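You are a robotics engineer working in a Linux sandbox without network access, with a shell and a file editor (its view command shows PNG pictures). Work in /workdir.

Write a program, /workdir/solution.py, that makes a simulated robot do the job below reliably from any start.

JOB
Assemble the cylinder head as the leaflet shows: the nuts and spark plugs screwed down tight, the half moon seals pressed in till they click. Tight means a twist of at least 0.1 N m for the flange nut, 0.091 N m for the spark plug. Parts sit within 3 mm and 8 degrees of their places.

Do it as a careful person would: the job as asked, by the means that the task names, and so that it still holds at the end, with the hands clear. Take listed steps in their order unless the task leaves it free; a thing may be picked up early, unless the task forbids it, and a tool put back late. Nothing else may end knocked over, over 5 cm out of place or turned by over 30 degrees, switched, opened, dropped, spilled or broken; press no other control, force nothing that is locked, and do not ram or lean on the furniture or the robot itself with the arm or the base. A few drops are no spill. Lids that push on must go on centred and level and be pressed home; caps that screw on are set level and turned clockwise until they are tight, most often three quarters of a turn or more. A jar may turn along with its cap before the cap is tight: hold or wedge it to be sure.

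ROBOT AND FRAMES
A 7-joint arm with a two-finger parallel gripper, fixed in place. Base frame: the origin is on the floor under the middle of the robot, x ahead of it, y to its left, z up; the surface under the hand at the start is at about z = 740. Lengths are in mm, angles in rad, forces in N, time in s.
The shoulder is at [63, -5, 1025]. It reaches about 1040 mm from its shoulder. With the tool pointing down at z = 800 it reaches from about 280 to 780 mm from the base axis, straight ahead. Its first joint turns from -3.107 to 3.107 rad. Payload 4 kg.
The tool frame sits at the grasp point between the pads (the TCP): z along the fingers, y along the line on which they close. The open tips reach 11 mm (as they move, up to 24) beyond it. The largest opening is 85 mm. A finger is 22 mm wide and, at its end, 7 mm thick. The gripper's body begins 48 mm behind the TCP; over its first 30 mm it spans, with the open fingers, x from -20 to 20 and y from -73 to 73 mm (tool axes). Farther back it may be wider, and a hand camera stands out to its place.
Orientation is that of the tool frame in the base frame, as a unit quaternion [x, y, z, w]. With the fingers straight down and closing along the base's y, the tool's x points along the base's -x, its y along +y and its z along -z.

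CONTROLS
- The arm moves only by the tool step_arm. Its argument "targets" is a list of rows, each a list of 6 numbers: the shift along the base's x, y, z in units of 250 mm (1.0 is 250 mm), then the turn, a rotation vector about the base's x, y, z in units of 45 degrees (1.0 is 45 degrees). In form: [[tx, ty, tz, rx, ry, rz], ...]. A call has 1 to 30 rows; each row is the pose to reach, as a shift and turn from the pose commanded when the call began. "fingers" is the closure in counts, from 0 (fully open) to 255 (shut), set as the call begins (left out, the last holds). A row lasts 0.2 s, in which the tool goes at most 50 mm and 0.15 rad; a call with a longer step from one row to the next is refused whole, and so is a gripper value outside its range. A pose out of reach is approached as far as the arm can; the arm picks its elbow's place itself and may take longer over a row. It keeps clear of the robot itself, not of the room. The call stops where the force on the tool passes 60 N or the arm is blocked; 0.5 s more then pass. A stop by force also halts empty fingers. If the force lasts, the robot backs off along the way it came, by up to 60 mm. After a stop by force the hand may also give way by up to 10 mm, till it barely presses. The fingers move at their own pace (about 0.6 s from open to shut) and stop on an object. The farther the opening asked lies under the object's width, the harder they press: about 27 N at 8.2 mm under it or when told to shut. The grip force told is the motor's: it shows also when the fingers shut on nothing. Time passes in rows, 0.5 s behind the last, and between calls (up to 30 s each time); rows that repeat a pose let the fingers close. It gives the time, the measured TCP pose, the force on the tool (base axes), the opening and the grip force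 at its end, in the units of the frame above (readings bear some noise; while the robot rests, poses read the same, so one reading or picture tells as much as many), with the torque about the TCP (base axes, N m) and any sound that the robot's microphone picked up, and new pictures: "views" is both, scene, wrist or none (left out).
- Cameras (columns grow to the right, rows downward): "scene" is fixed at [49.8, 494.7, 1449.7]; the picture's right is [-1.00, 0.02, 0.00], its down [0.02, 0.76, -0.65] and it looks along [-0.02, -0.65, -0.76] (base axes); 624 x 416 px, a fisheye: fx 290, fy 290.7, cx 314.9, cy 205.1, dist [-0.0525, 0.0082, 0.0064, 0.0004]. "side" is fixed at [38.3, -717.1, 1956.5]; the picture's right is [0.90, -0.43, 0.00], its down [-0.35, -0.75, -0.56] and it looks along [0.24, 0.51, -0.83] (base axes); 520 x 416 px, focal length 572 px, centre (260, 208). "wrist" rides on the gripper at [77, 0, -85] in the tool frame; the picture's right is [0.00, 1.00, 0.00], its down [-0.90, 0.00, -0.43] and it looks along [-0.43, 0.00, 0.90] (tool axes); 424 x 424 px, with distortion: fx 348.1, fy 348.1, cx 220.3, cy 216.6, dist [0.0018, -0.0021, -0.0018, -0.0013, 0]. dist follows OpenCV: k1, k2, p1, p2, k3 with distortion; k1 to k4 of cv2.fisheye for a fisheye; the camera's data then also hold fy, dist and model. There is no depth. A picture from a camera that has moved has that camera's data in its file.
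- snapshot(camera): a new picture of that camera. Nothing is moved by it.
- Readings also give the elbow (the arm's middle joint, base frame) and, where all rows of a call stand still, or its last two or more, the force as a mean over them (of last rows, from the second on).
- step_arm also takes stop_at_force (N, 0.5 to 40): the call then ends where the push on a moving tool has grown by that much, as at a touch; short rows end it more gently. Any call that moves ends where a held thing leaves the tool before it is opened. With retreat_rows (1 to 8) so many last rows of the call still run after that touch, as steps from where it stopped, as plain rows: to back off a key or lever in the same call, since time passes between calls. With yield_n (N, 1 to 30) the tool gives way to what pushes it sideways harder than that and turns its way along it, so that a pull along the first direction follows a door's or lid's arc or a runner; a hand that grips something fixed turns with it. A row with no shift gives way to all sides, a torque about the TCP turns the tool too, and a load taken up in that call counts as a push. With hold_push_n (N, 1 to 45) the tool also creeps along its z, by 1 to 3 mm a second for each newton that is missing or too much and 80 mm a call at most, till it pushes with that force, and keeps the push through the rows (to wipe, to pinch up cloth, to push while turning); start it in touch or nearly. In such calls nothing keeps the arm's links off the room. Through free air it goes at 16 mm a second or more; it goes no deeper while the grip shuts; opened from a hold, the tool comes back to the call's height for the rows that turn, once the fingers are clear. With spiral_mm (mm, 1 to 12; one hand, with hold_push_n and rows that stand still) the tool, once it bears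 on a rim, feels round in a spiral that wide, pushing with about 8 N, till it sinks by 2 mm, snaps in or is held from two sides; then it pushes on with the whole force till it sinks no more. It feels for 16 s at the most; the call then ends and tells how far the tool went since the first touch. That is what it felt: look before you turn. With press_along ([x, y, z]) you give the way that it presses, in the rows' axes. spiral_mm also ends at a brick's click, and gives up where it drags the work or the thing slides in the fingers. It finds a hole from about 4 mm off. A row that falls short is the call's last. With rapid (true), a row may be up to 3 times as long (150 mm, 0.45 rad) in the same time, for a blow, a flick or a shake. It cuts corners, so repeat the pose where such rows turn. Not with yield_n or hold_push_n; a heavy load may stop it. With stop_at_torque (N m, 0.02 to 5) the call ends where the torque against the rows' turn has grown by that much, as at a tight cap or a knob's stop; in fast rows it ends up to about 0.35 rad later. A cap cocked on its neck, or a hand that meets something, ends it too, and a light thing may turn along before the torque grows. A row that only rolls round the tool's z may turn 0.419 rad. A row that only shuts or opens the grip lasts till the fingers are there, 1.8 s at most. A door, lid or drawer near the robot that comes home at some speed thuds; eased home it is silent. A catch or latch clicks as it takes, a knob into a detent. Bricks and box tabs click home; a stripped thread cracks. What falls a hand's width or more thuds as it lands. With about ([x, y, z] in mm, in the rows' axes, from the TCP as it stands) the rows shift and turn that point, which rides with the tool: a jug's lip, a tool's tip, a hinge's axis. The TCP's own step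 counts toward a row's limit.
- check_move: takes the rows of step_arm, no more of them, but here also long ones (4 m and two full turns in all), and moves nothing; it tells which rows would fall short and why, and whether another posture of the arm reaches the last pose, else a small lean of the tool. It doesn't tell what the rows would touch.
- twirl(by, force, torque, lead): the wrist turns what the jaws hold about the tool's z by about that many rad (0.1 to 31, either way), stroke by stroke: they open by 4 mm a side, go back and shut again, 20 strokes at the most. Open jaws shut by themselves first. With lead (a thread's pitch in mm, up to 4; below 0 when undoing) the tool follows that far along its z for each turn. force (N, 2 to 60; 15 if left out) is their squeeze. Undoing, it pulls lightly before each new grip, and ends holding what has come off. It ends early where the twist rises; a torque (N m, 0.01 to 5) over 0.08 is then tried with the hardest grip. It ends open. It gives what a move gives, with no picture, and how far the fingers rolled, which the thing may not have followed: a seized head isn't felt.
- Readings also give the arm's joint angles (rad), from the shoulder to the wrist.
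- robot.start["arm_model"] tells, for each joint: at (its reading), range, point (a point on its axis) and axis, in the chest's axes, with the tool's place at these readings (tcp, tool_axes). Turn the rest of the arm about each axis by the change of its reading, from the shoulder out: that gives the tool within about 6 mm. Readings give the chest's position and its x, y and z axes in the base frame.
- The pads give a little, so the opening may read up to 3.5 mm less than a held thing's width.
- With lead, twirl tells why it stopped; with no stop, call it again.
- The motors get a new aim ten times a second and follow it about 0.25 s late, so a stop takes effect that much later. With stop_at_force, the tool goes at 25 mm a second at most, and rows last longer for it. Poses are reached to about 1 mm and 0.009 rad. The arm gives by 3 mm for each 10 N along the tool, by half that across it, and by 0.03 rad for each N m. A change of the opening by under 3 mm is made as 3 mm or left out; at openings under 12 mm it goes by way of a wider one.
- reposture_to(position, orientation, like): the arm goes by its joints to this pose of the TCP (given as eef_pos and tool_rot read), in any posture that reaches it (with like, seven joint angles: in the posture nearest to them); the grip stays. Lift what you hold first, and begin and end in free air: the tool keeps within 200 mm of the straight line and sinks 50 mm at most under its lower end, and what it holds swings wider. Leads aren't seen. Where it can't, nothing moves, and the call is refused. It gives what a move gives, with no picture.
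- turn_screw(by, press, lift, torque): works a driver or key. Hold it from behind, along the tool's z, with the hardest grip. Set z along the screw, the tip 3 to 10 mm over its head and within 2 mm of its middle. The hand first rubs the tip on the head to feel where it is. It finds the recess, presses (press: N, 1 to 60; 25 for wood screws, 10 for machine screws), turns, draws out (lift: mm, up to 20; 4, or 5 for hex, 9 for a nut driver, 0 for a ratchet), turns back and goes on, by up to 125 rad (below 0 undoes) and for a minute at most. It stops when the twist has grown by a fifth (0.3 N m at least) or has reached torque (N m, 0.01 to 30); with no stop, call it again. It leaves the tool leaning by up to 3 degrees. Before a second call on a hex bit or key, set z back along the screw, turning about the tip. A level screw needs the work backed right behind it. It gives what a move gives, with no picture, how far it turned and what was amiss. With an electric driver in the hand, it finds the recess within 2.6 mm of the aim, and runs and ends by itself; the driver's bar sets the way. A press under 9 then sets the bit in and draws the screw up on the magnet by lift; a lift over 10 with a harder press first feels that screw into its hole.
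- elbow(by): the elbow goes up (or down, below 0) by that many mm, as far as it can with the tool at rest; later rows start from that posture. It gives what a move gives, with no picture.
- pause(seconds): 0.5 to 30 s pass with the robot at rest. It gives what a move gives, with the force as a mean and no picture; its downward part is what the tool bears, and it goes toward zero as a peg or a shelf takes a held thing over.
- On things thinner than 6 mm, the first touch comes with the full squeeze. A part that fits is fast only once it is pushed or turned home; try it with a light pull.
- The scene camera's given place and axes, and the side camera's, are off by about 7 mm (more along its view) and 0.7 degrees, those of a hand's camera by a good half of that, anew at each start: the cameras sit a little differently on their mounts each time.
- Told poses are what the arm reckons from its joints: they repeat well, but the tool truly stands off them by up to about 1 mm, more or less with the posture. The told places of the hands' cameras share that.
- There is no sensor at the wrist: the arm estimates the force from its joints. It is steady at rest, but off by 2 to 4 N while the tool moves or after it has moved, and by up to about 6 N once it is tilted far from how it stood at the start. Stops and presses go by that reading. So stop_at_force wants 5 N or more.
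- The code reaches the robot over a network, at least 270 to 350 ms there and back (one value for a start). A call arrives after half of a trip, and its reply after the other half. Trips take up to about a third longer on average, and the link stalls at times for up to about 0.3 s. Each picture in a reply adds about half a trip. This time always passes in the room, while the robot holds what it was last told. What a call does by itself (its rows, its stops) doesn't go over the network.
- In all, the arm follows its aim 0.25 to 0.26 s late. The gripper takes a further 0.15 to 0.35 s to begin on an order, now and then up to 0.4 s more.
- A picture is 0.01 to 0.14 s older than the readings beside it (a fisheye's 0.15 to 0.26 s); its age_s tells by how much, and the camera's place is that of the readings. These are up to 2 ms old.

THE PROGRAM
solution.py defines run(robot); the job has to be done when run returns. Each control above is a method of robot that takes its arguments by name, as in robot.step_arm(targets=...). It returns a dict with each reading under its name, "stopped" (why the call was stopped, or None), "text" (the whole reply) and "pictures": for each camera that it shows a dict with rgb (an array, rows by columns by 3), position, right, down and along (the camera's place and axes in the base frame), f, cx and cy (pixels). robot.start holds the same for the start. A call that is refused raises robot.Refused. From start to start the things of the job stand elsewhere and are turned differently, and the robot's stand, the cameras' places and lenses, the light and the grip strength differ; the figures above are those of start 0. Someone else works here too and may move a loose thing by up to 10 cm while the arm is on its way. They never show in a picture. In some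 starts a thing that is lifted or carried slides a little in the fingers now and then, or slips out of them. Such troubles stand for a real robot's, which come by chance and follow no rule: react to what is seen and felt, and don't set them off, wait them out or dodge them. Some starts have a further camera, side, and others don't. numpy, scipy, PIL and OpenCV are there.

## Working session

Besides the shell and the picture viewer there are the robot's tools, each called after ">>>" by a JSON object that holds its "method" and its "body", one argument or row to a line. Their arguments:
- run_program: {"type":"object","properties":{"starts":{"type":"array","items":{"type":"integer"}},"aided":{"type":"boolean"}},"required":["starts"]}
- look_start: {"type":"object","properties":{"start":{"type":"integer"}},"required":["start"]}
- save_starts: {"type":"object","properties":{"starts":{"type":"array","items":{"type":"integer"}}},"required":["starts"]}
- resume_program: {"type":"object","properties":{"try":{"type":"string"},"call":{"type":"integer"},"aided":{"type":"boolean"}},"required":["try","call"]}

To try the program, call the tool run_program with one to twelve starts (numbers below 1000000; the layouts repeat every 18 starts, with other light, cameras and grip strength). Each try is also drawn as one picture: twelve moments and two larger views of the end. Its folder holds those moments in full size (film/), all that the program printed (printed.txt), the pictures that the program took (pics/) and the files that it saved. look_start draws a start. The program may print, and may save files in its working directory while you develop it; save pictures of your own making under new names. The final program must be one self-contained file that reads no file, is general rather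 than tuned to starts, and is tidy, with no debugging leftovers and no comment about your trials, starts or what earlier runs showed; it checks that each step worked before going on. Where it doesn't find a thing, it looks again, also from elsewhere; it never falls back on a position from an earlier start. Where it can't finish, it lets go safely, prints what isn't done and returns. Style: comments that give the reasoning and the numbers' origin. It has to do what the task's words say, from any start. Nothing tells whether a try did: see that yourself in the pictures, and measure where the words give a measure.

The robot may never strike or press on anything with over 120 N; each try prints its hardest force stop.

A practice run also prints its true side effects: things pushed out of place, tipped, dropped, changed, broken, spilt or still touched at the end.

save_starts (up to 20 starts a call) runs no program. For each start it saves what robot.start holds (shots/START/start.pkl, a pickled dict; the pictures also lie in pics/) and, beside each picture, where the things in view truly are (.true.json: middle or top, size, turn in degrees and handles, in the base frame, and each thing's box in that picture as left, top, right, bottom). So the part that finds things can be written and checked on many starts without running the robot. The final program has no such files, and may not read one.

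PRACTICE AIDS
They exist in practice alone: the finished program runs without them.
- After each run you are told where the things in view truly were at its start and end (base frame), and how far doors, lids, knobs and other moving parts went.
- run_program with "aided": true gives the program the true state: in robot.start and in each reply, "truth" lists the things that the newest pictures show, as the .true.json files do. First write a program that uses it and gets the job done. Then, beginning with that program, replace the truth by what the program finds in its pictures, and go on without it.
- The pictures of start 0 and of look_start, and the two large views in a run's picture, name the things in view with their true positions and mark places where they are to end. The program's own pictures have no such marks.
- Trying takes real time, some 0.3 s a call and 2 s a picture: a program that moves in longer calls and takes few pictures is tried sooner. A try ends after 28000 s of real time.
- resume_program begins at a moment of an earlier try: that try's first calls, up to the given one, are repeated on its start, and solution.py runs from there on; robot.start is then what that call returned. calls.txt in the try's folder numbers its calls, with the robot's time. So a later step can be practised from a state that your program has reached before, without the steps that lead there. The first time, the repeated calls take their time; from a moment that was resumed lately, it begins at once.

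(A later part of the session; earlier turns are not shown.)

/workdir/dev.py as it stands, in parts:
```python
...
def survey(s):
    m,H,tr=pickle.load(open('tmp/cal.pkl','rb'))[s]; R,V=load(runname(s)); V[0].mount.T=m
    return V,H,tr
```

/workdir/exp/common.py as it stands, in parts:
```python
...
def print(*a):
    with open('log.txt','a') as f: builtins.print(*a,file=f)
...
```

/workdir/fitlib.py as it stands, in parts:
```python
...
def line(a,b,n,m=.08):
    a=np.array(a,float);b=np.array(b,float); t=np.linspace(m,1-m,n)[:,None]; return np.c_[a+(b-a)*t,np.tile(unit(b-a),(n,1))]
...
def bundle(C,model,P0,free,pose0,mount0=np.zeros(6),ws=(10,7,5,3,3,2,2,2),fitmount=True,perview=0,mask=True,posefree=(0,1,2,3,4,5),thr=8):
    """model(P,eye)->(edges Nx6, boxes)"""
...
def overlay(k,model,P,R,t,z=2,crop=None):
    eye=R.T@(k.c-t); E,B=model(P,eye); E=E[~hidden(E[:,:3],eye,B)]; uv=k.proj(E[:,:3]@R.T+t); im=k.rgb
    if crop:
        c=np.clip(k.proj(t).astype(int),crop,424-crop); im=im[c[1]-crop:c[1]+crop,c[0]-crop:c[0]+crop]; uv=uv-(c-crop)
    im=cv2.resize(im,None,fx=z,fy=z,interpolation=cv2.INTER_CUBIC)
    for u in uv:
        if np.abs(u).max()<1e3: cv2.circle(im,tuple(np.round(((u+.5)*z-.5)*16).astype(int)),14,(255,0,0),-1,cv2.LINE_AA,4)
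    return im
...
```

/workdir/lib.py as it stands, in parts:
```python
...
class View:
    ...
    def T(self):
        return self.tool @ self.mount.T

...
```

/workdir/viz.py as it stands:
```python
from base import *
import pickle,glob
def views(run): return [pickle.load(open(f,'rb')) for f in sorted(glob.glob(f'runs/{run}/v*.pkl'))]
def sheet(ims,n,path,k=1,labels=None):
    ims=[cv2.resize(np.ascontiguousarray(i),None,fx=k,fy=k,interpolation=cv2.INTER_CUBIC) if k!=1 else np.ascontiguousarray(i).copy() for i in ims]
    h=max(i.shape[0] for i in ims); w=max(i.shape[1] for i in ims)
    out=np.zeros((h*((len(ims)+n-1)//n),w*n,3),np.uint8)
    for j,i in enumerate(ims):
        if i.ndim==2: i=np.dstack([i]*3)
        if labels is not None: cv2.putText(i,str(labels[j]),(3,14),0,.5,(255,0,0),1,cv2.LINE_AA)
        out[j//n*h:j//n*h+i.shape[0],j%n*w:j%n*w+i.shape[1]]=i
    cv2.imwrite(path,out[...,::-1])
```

View /workdir/tmp/a.png

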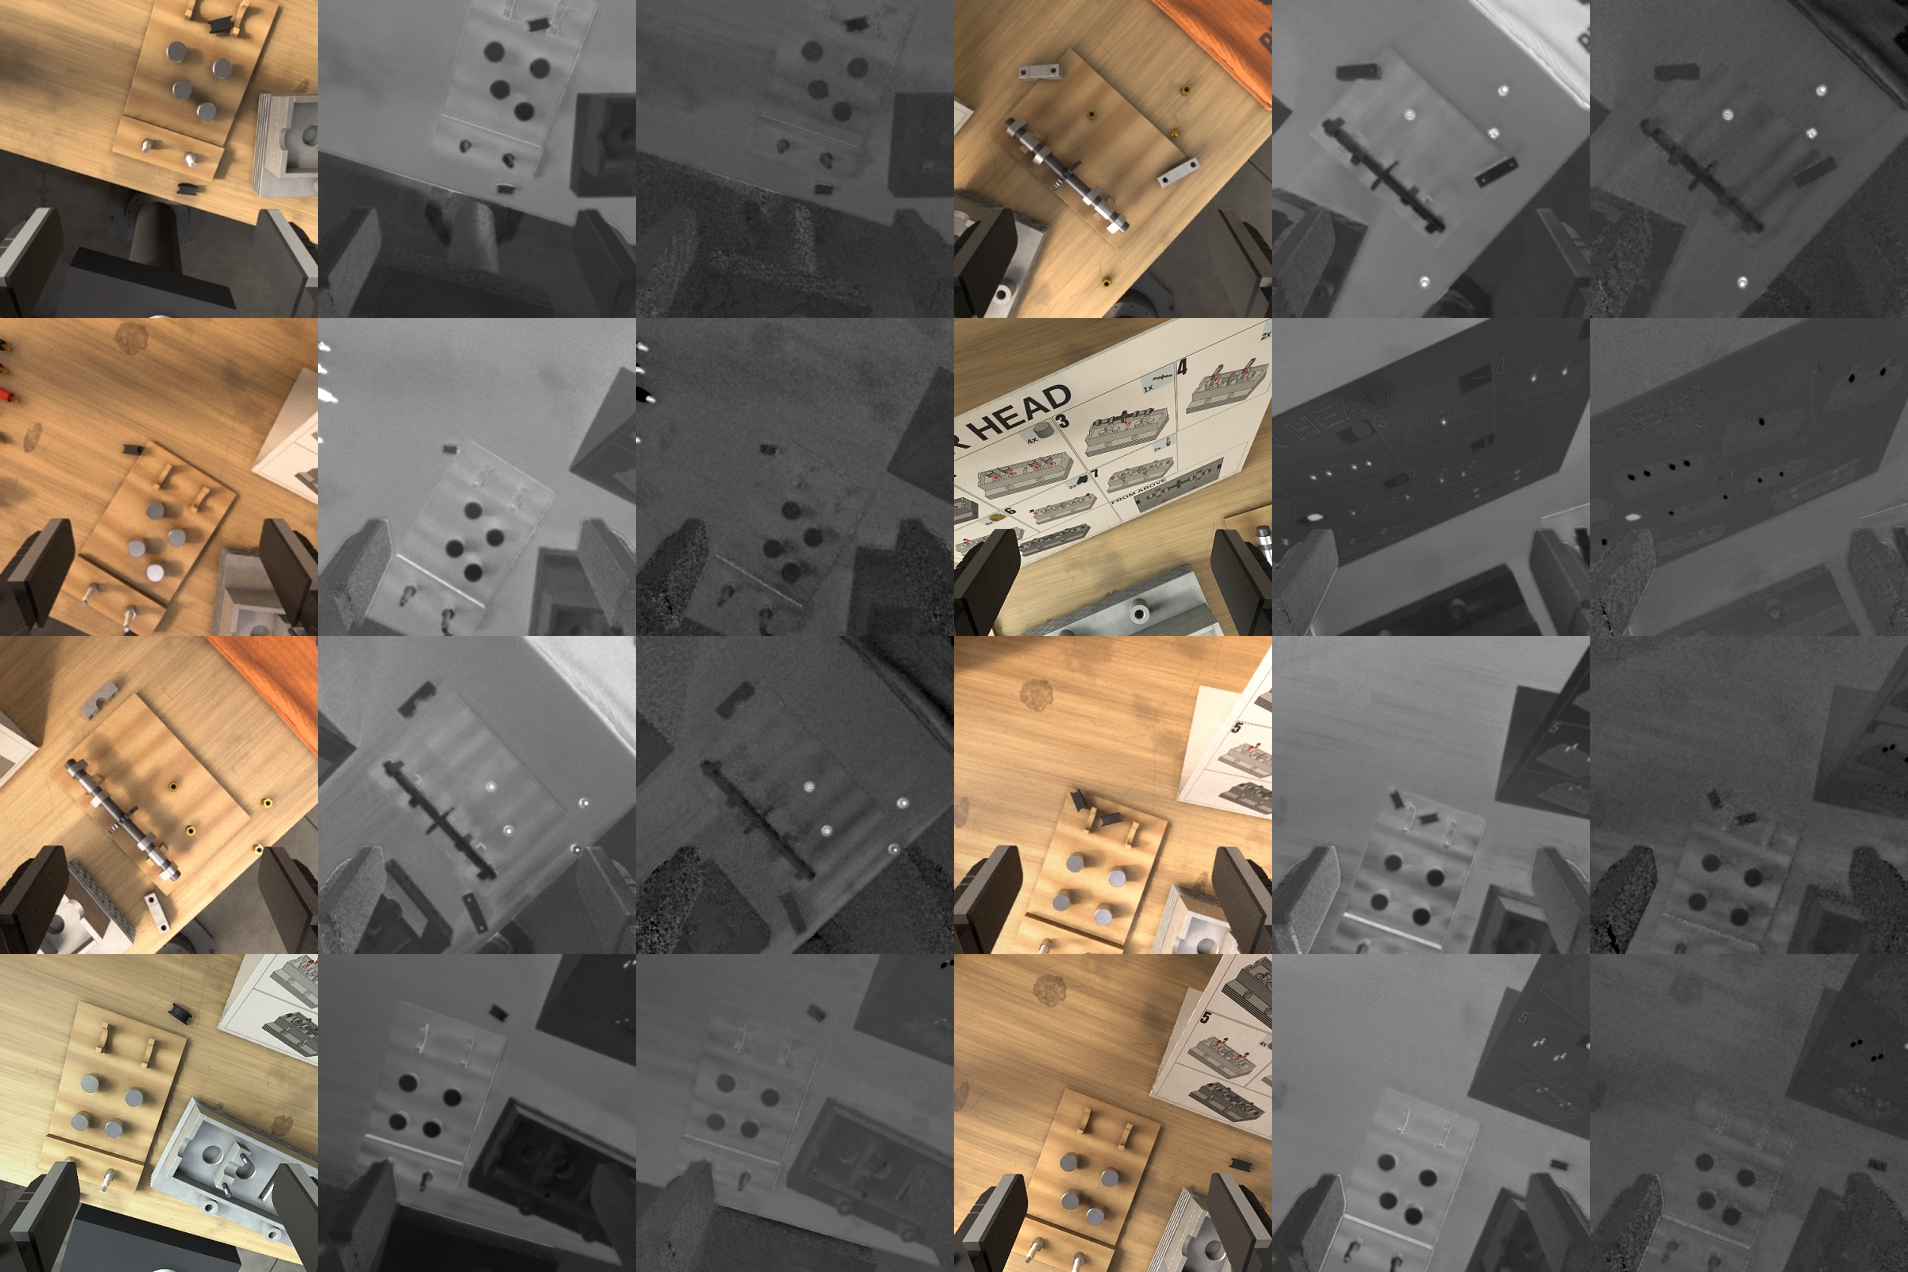

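```bash
cd /workdir && cat > t4.py <<'E'
from dev import *
for s in (6,14,16):
    V,H,tr=survey(s)
    from collections import Counter
    c=Counter(t['name'] for t in tr)
    print(s,[(t['name'][:7],t['centre'],t['tilt']) for t in tr if c[t['name']]>{'bucket tappet':4,'flange nut':4,'camshaft':1,'cylinder head':1}.get(t['name'],2)])
V,H,tr=survey(9)
sheet([V[i].rgb for i in (7,8,9,10,11,4)],3,'tmp/a.png',1.5,[7,8,9,10,11,4])
E
python t4.py
```

```text
6 []
14 []
16 []
```

View /workdir/tmp/a.png

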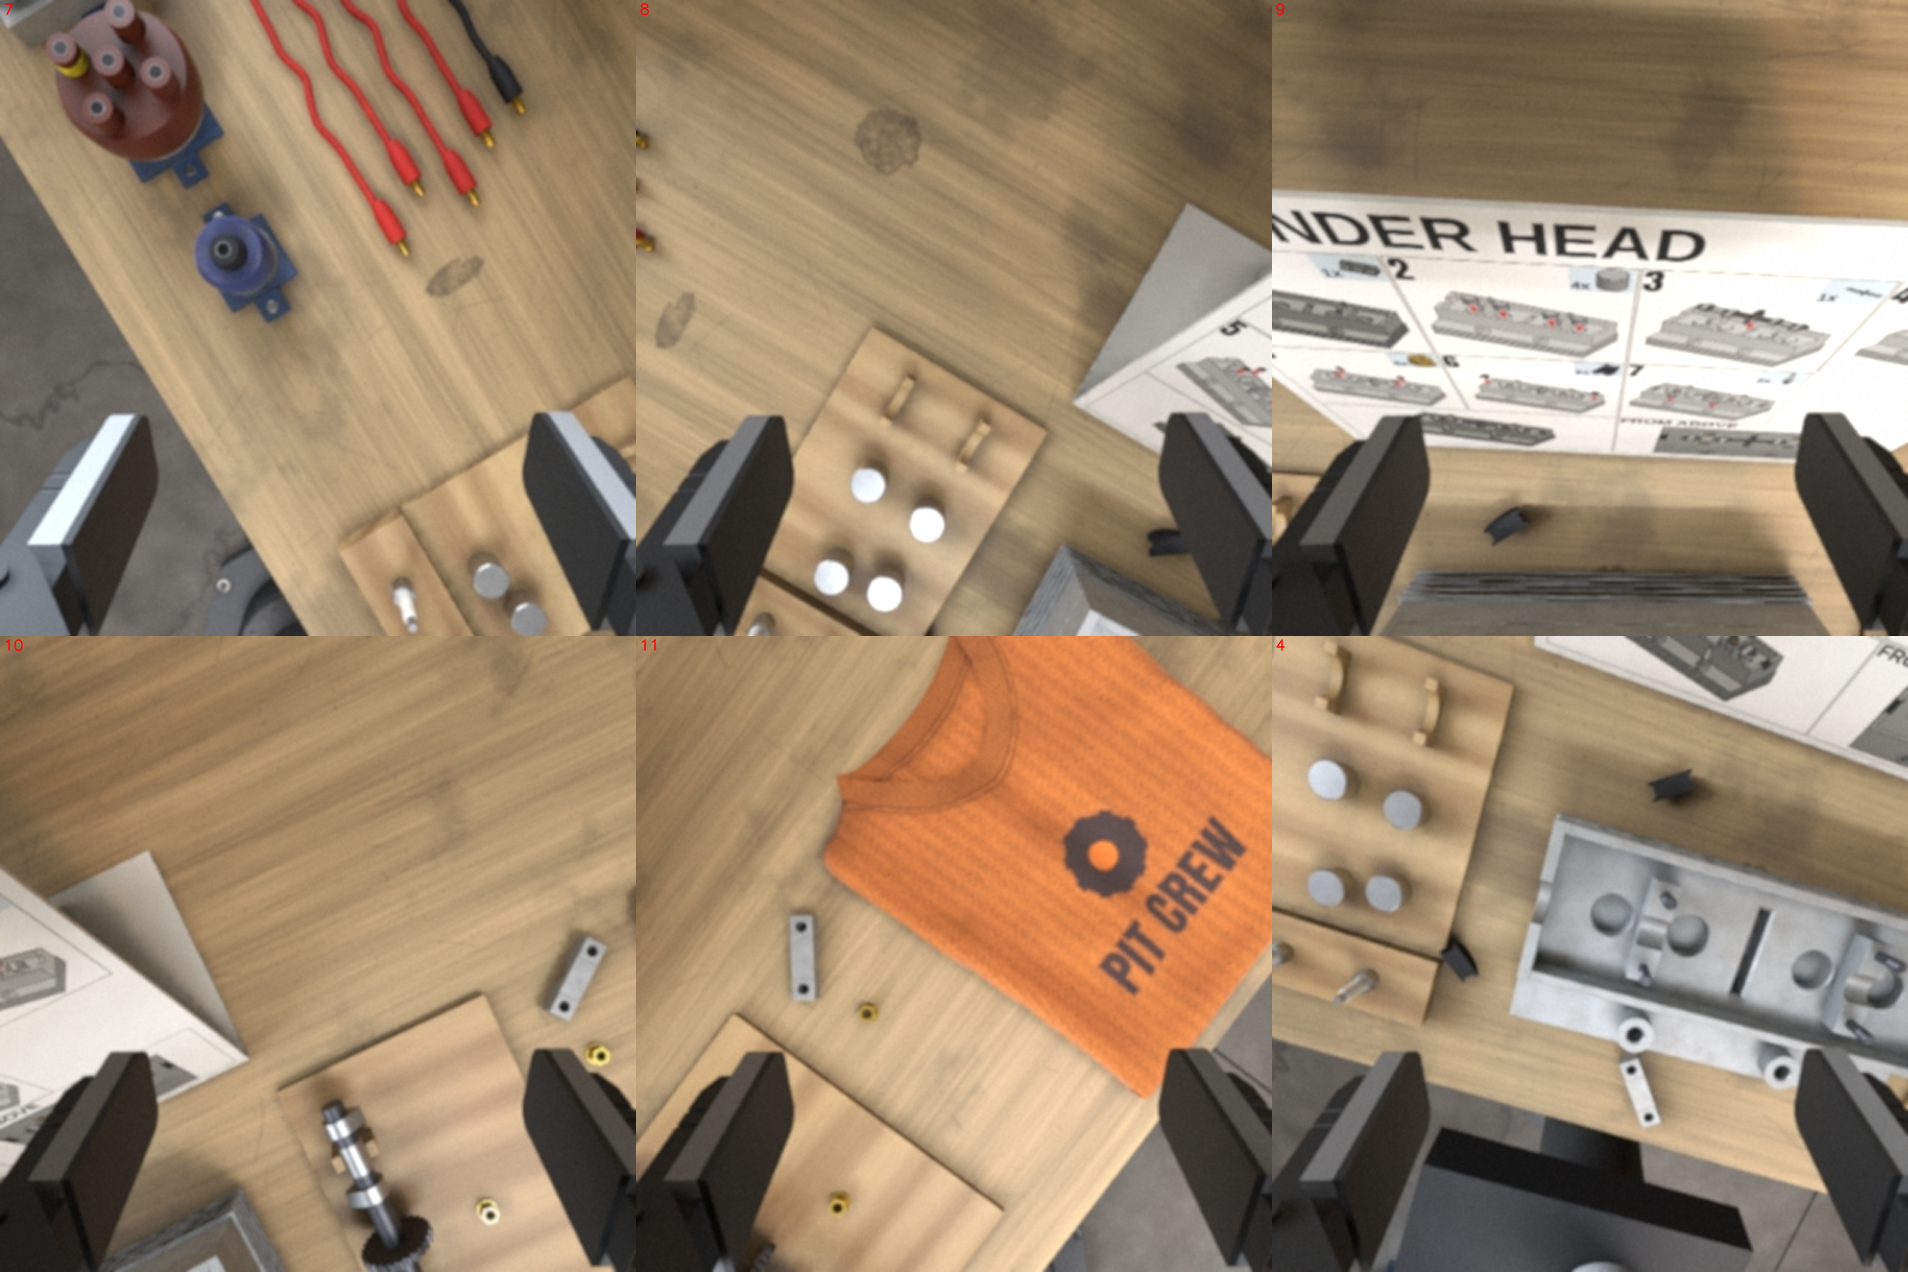

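```bash
cd /workdir && cat > t5.py <<'E'
import dev
from fitlib import *
def cams(s,idx=range(1,16)):
    V,H,tr=dev.survey(s); out=[]
    for i in idx:
        v=V[i]; out.append(Cam(dict(rgb=v.rgb,position=v.T[:3,3],right=v.T[:3,0],down=v.T[:3,1],along=v.T[:3,2],f=v.focal[0],cx=v.centre[0],cy=v.centre[1],dist=v.dist)))
    return out,tr
def rect(x0,x1,y0,y1,z,n): return [line([x0,y0,z],[x1,y0,z],n),line([x1,y0,z],[x1,y1,z],n),line([x0,y1,z],[x1,y1,z],n),line([x0,y0,z],[x0,y1,z],n)]
def leaf(P,eye):
    g=type('P',(),P); E=[line([-g.w,0,0],[g.w,0,0],30),line([-g.w,g.y1,g.z1],[g.w,g.y1,g.z1],30)]
    s=np.sign(eye[0])
    for k in(-1,1):
        E+=[line([k*g.w,g.y0,g.z0],[k*g.w,g.y1,g.z1],20)]
        if k*eye[0]>g.w+30: E+=[line([k*g.w,20,g.zb],[k*g.w,g.d,g.zb],14),line([k*g.w,g.d,g.zb],[k*(g.w-40),g.d,g.zb],5)]
    return np.vstack(E),[]
def tboard(P,eye):
    g=type('P',(),P); E=rect(-g.w,g.w,g.b1,g.l,g.z,14)+rect(-g.w,g.w,-g.l,g.b1,g.zb,10)
    for s in(-1,1):
        for k in(-1,1): E+=rect(s*g.cx-g.ct,s*g.cx+g.ct,g.cy+k*g.ci,g.cy+k*g.co,g.cz,2)
    return np.vstack(E),[([-g.w,-g.l,0],[g.w,g.b1,g.zb])]
def cboard(P,eye):
    g=type('P',(),P); E=rect(-g.l,g.l,g.y0,g.y1,g.z,16)
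    for s in(-1,1):
        for k in(-1,1): E+=rect(s*g.cx-g.ct,s*g.cx+g.ct,k*g.ci,k*g.co,g.cz,2)
    return np.vstack(E),[([-120,-9,32],[120,9,50])]
out=[]
def go(C,model,P0,pose,fix=(),show=(),**k):
    x,P,R,t,K=bundle(C,model,P0,[a for a in P0 if a not in fix],pose,fitmount=False,**k)
    print(model.__name__,x[:3],np.degrees(x[3:6]),{k:round(float(v),1) for k,v in P.items()})
    for i in show: out.append(overlay(K[i],model,P,R,t,z=1.5))
C,tr=cams(9)
print(tri([(C[7],np.array([1188-636,204])/1.5),(C[7],np.array([1188-636,204.1])/1.5)]) if 0 else C[7].at(np.array([[1188-636,204],[1074-636,402]])/1.5,742),C[9].at(np.array([[150,852-636],[248,1058-636]])/1.5,742),C[8].at(np.array([1590-1272,201])/1.5,1000))
go(C,leaf,dict(w=210,y0=2,z0=3,y1=148,z1=258,d=190,zb=3),[623,25,740,0,0,-np.pi/2],posefree=(0,1,5),ws=(14,12,10,7,5,3,3,2),show=(7,8))
go(C,tboard,dict(w=85,l=140,b1=-80,z=9,zb=21,cx=35,ct=4,cy=97,ci=16,co=24,cz=28),[452,327,740,0,0,np.radians(-91)],posefree=(0,1,5),ws=(6,5,4,3,2,2),show=(7,3))
go(C,cboard,dict(l=140,y0=-147,y1=43,z=9,cx=75,ct=5,ci=11,co=20,cz=38),[450,-235,740,0,0,0],posefree=(0,),ws=(6,5,4,3,2,2),show=(9,2))
sheet(out,3,'tmp/a.png')
E
python t5.py
```

```text
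[[814.11 236.32 742.  ]
 [622.95 233.72 742.  ]] [[ 815.04 -184.13  742.  ]
 [ 624.79 -183.82  742.  ]] [ 776.99   46.17 1000.  ]
med [0.   0.   0.65 0.56 0.   0.   0.   0.26 0.12 0.1  0.   0.19 0.08 0.   0.23]
leaf [624.61  25.79 740.  ] [  0.     0.   -89.57] {'w': 210.9, 'y0': -1.0, 'z0': 4.7, 'y1': 147.8, 'z1': 265.1, 'd': 191.2, 'zb': 3.8}
med [0.   0.   0.   0.16 0.14 0.08 0.36 0.13 0.01 0.   0.   0.42 0.   0.2  0.24]
tboard [451.89 328.76 740.  ] [  0.     0.   -90.59] {'w': 85.1, 'l': 139.9, 'b1': -79.8, 'z': 7.7, 'zb': 20.7, 'cx': 35.0, 'ct': 4.0, 'cy': 95.7, 'ci': 17.0, 'co': 26.6, 'cz': 29.8}
med [0.31 0.28 0.25 0.   0.   0.   0.   0.   0.   0.18 0.07 0.27 0.19 0.   0.4 ]
cboard [ 450.34 -235.    740.  ] [-0. -0. -0.] {'l': 140.1, 'y0': -149.2, 'y1': 40.2, 'z': 6.7, 'cx': 75.0, 'ct': 6.1, 'ci': 10.7, 'co': 18.6, 'cz': 39.8}
```

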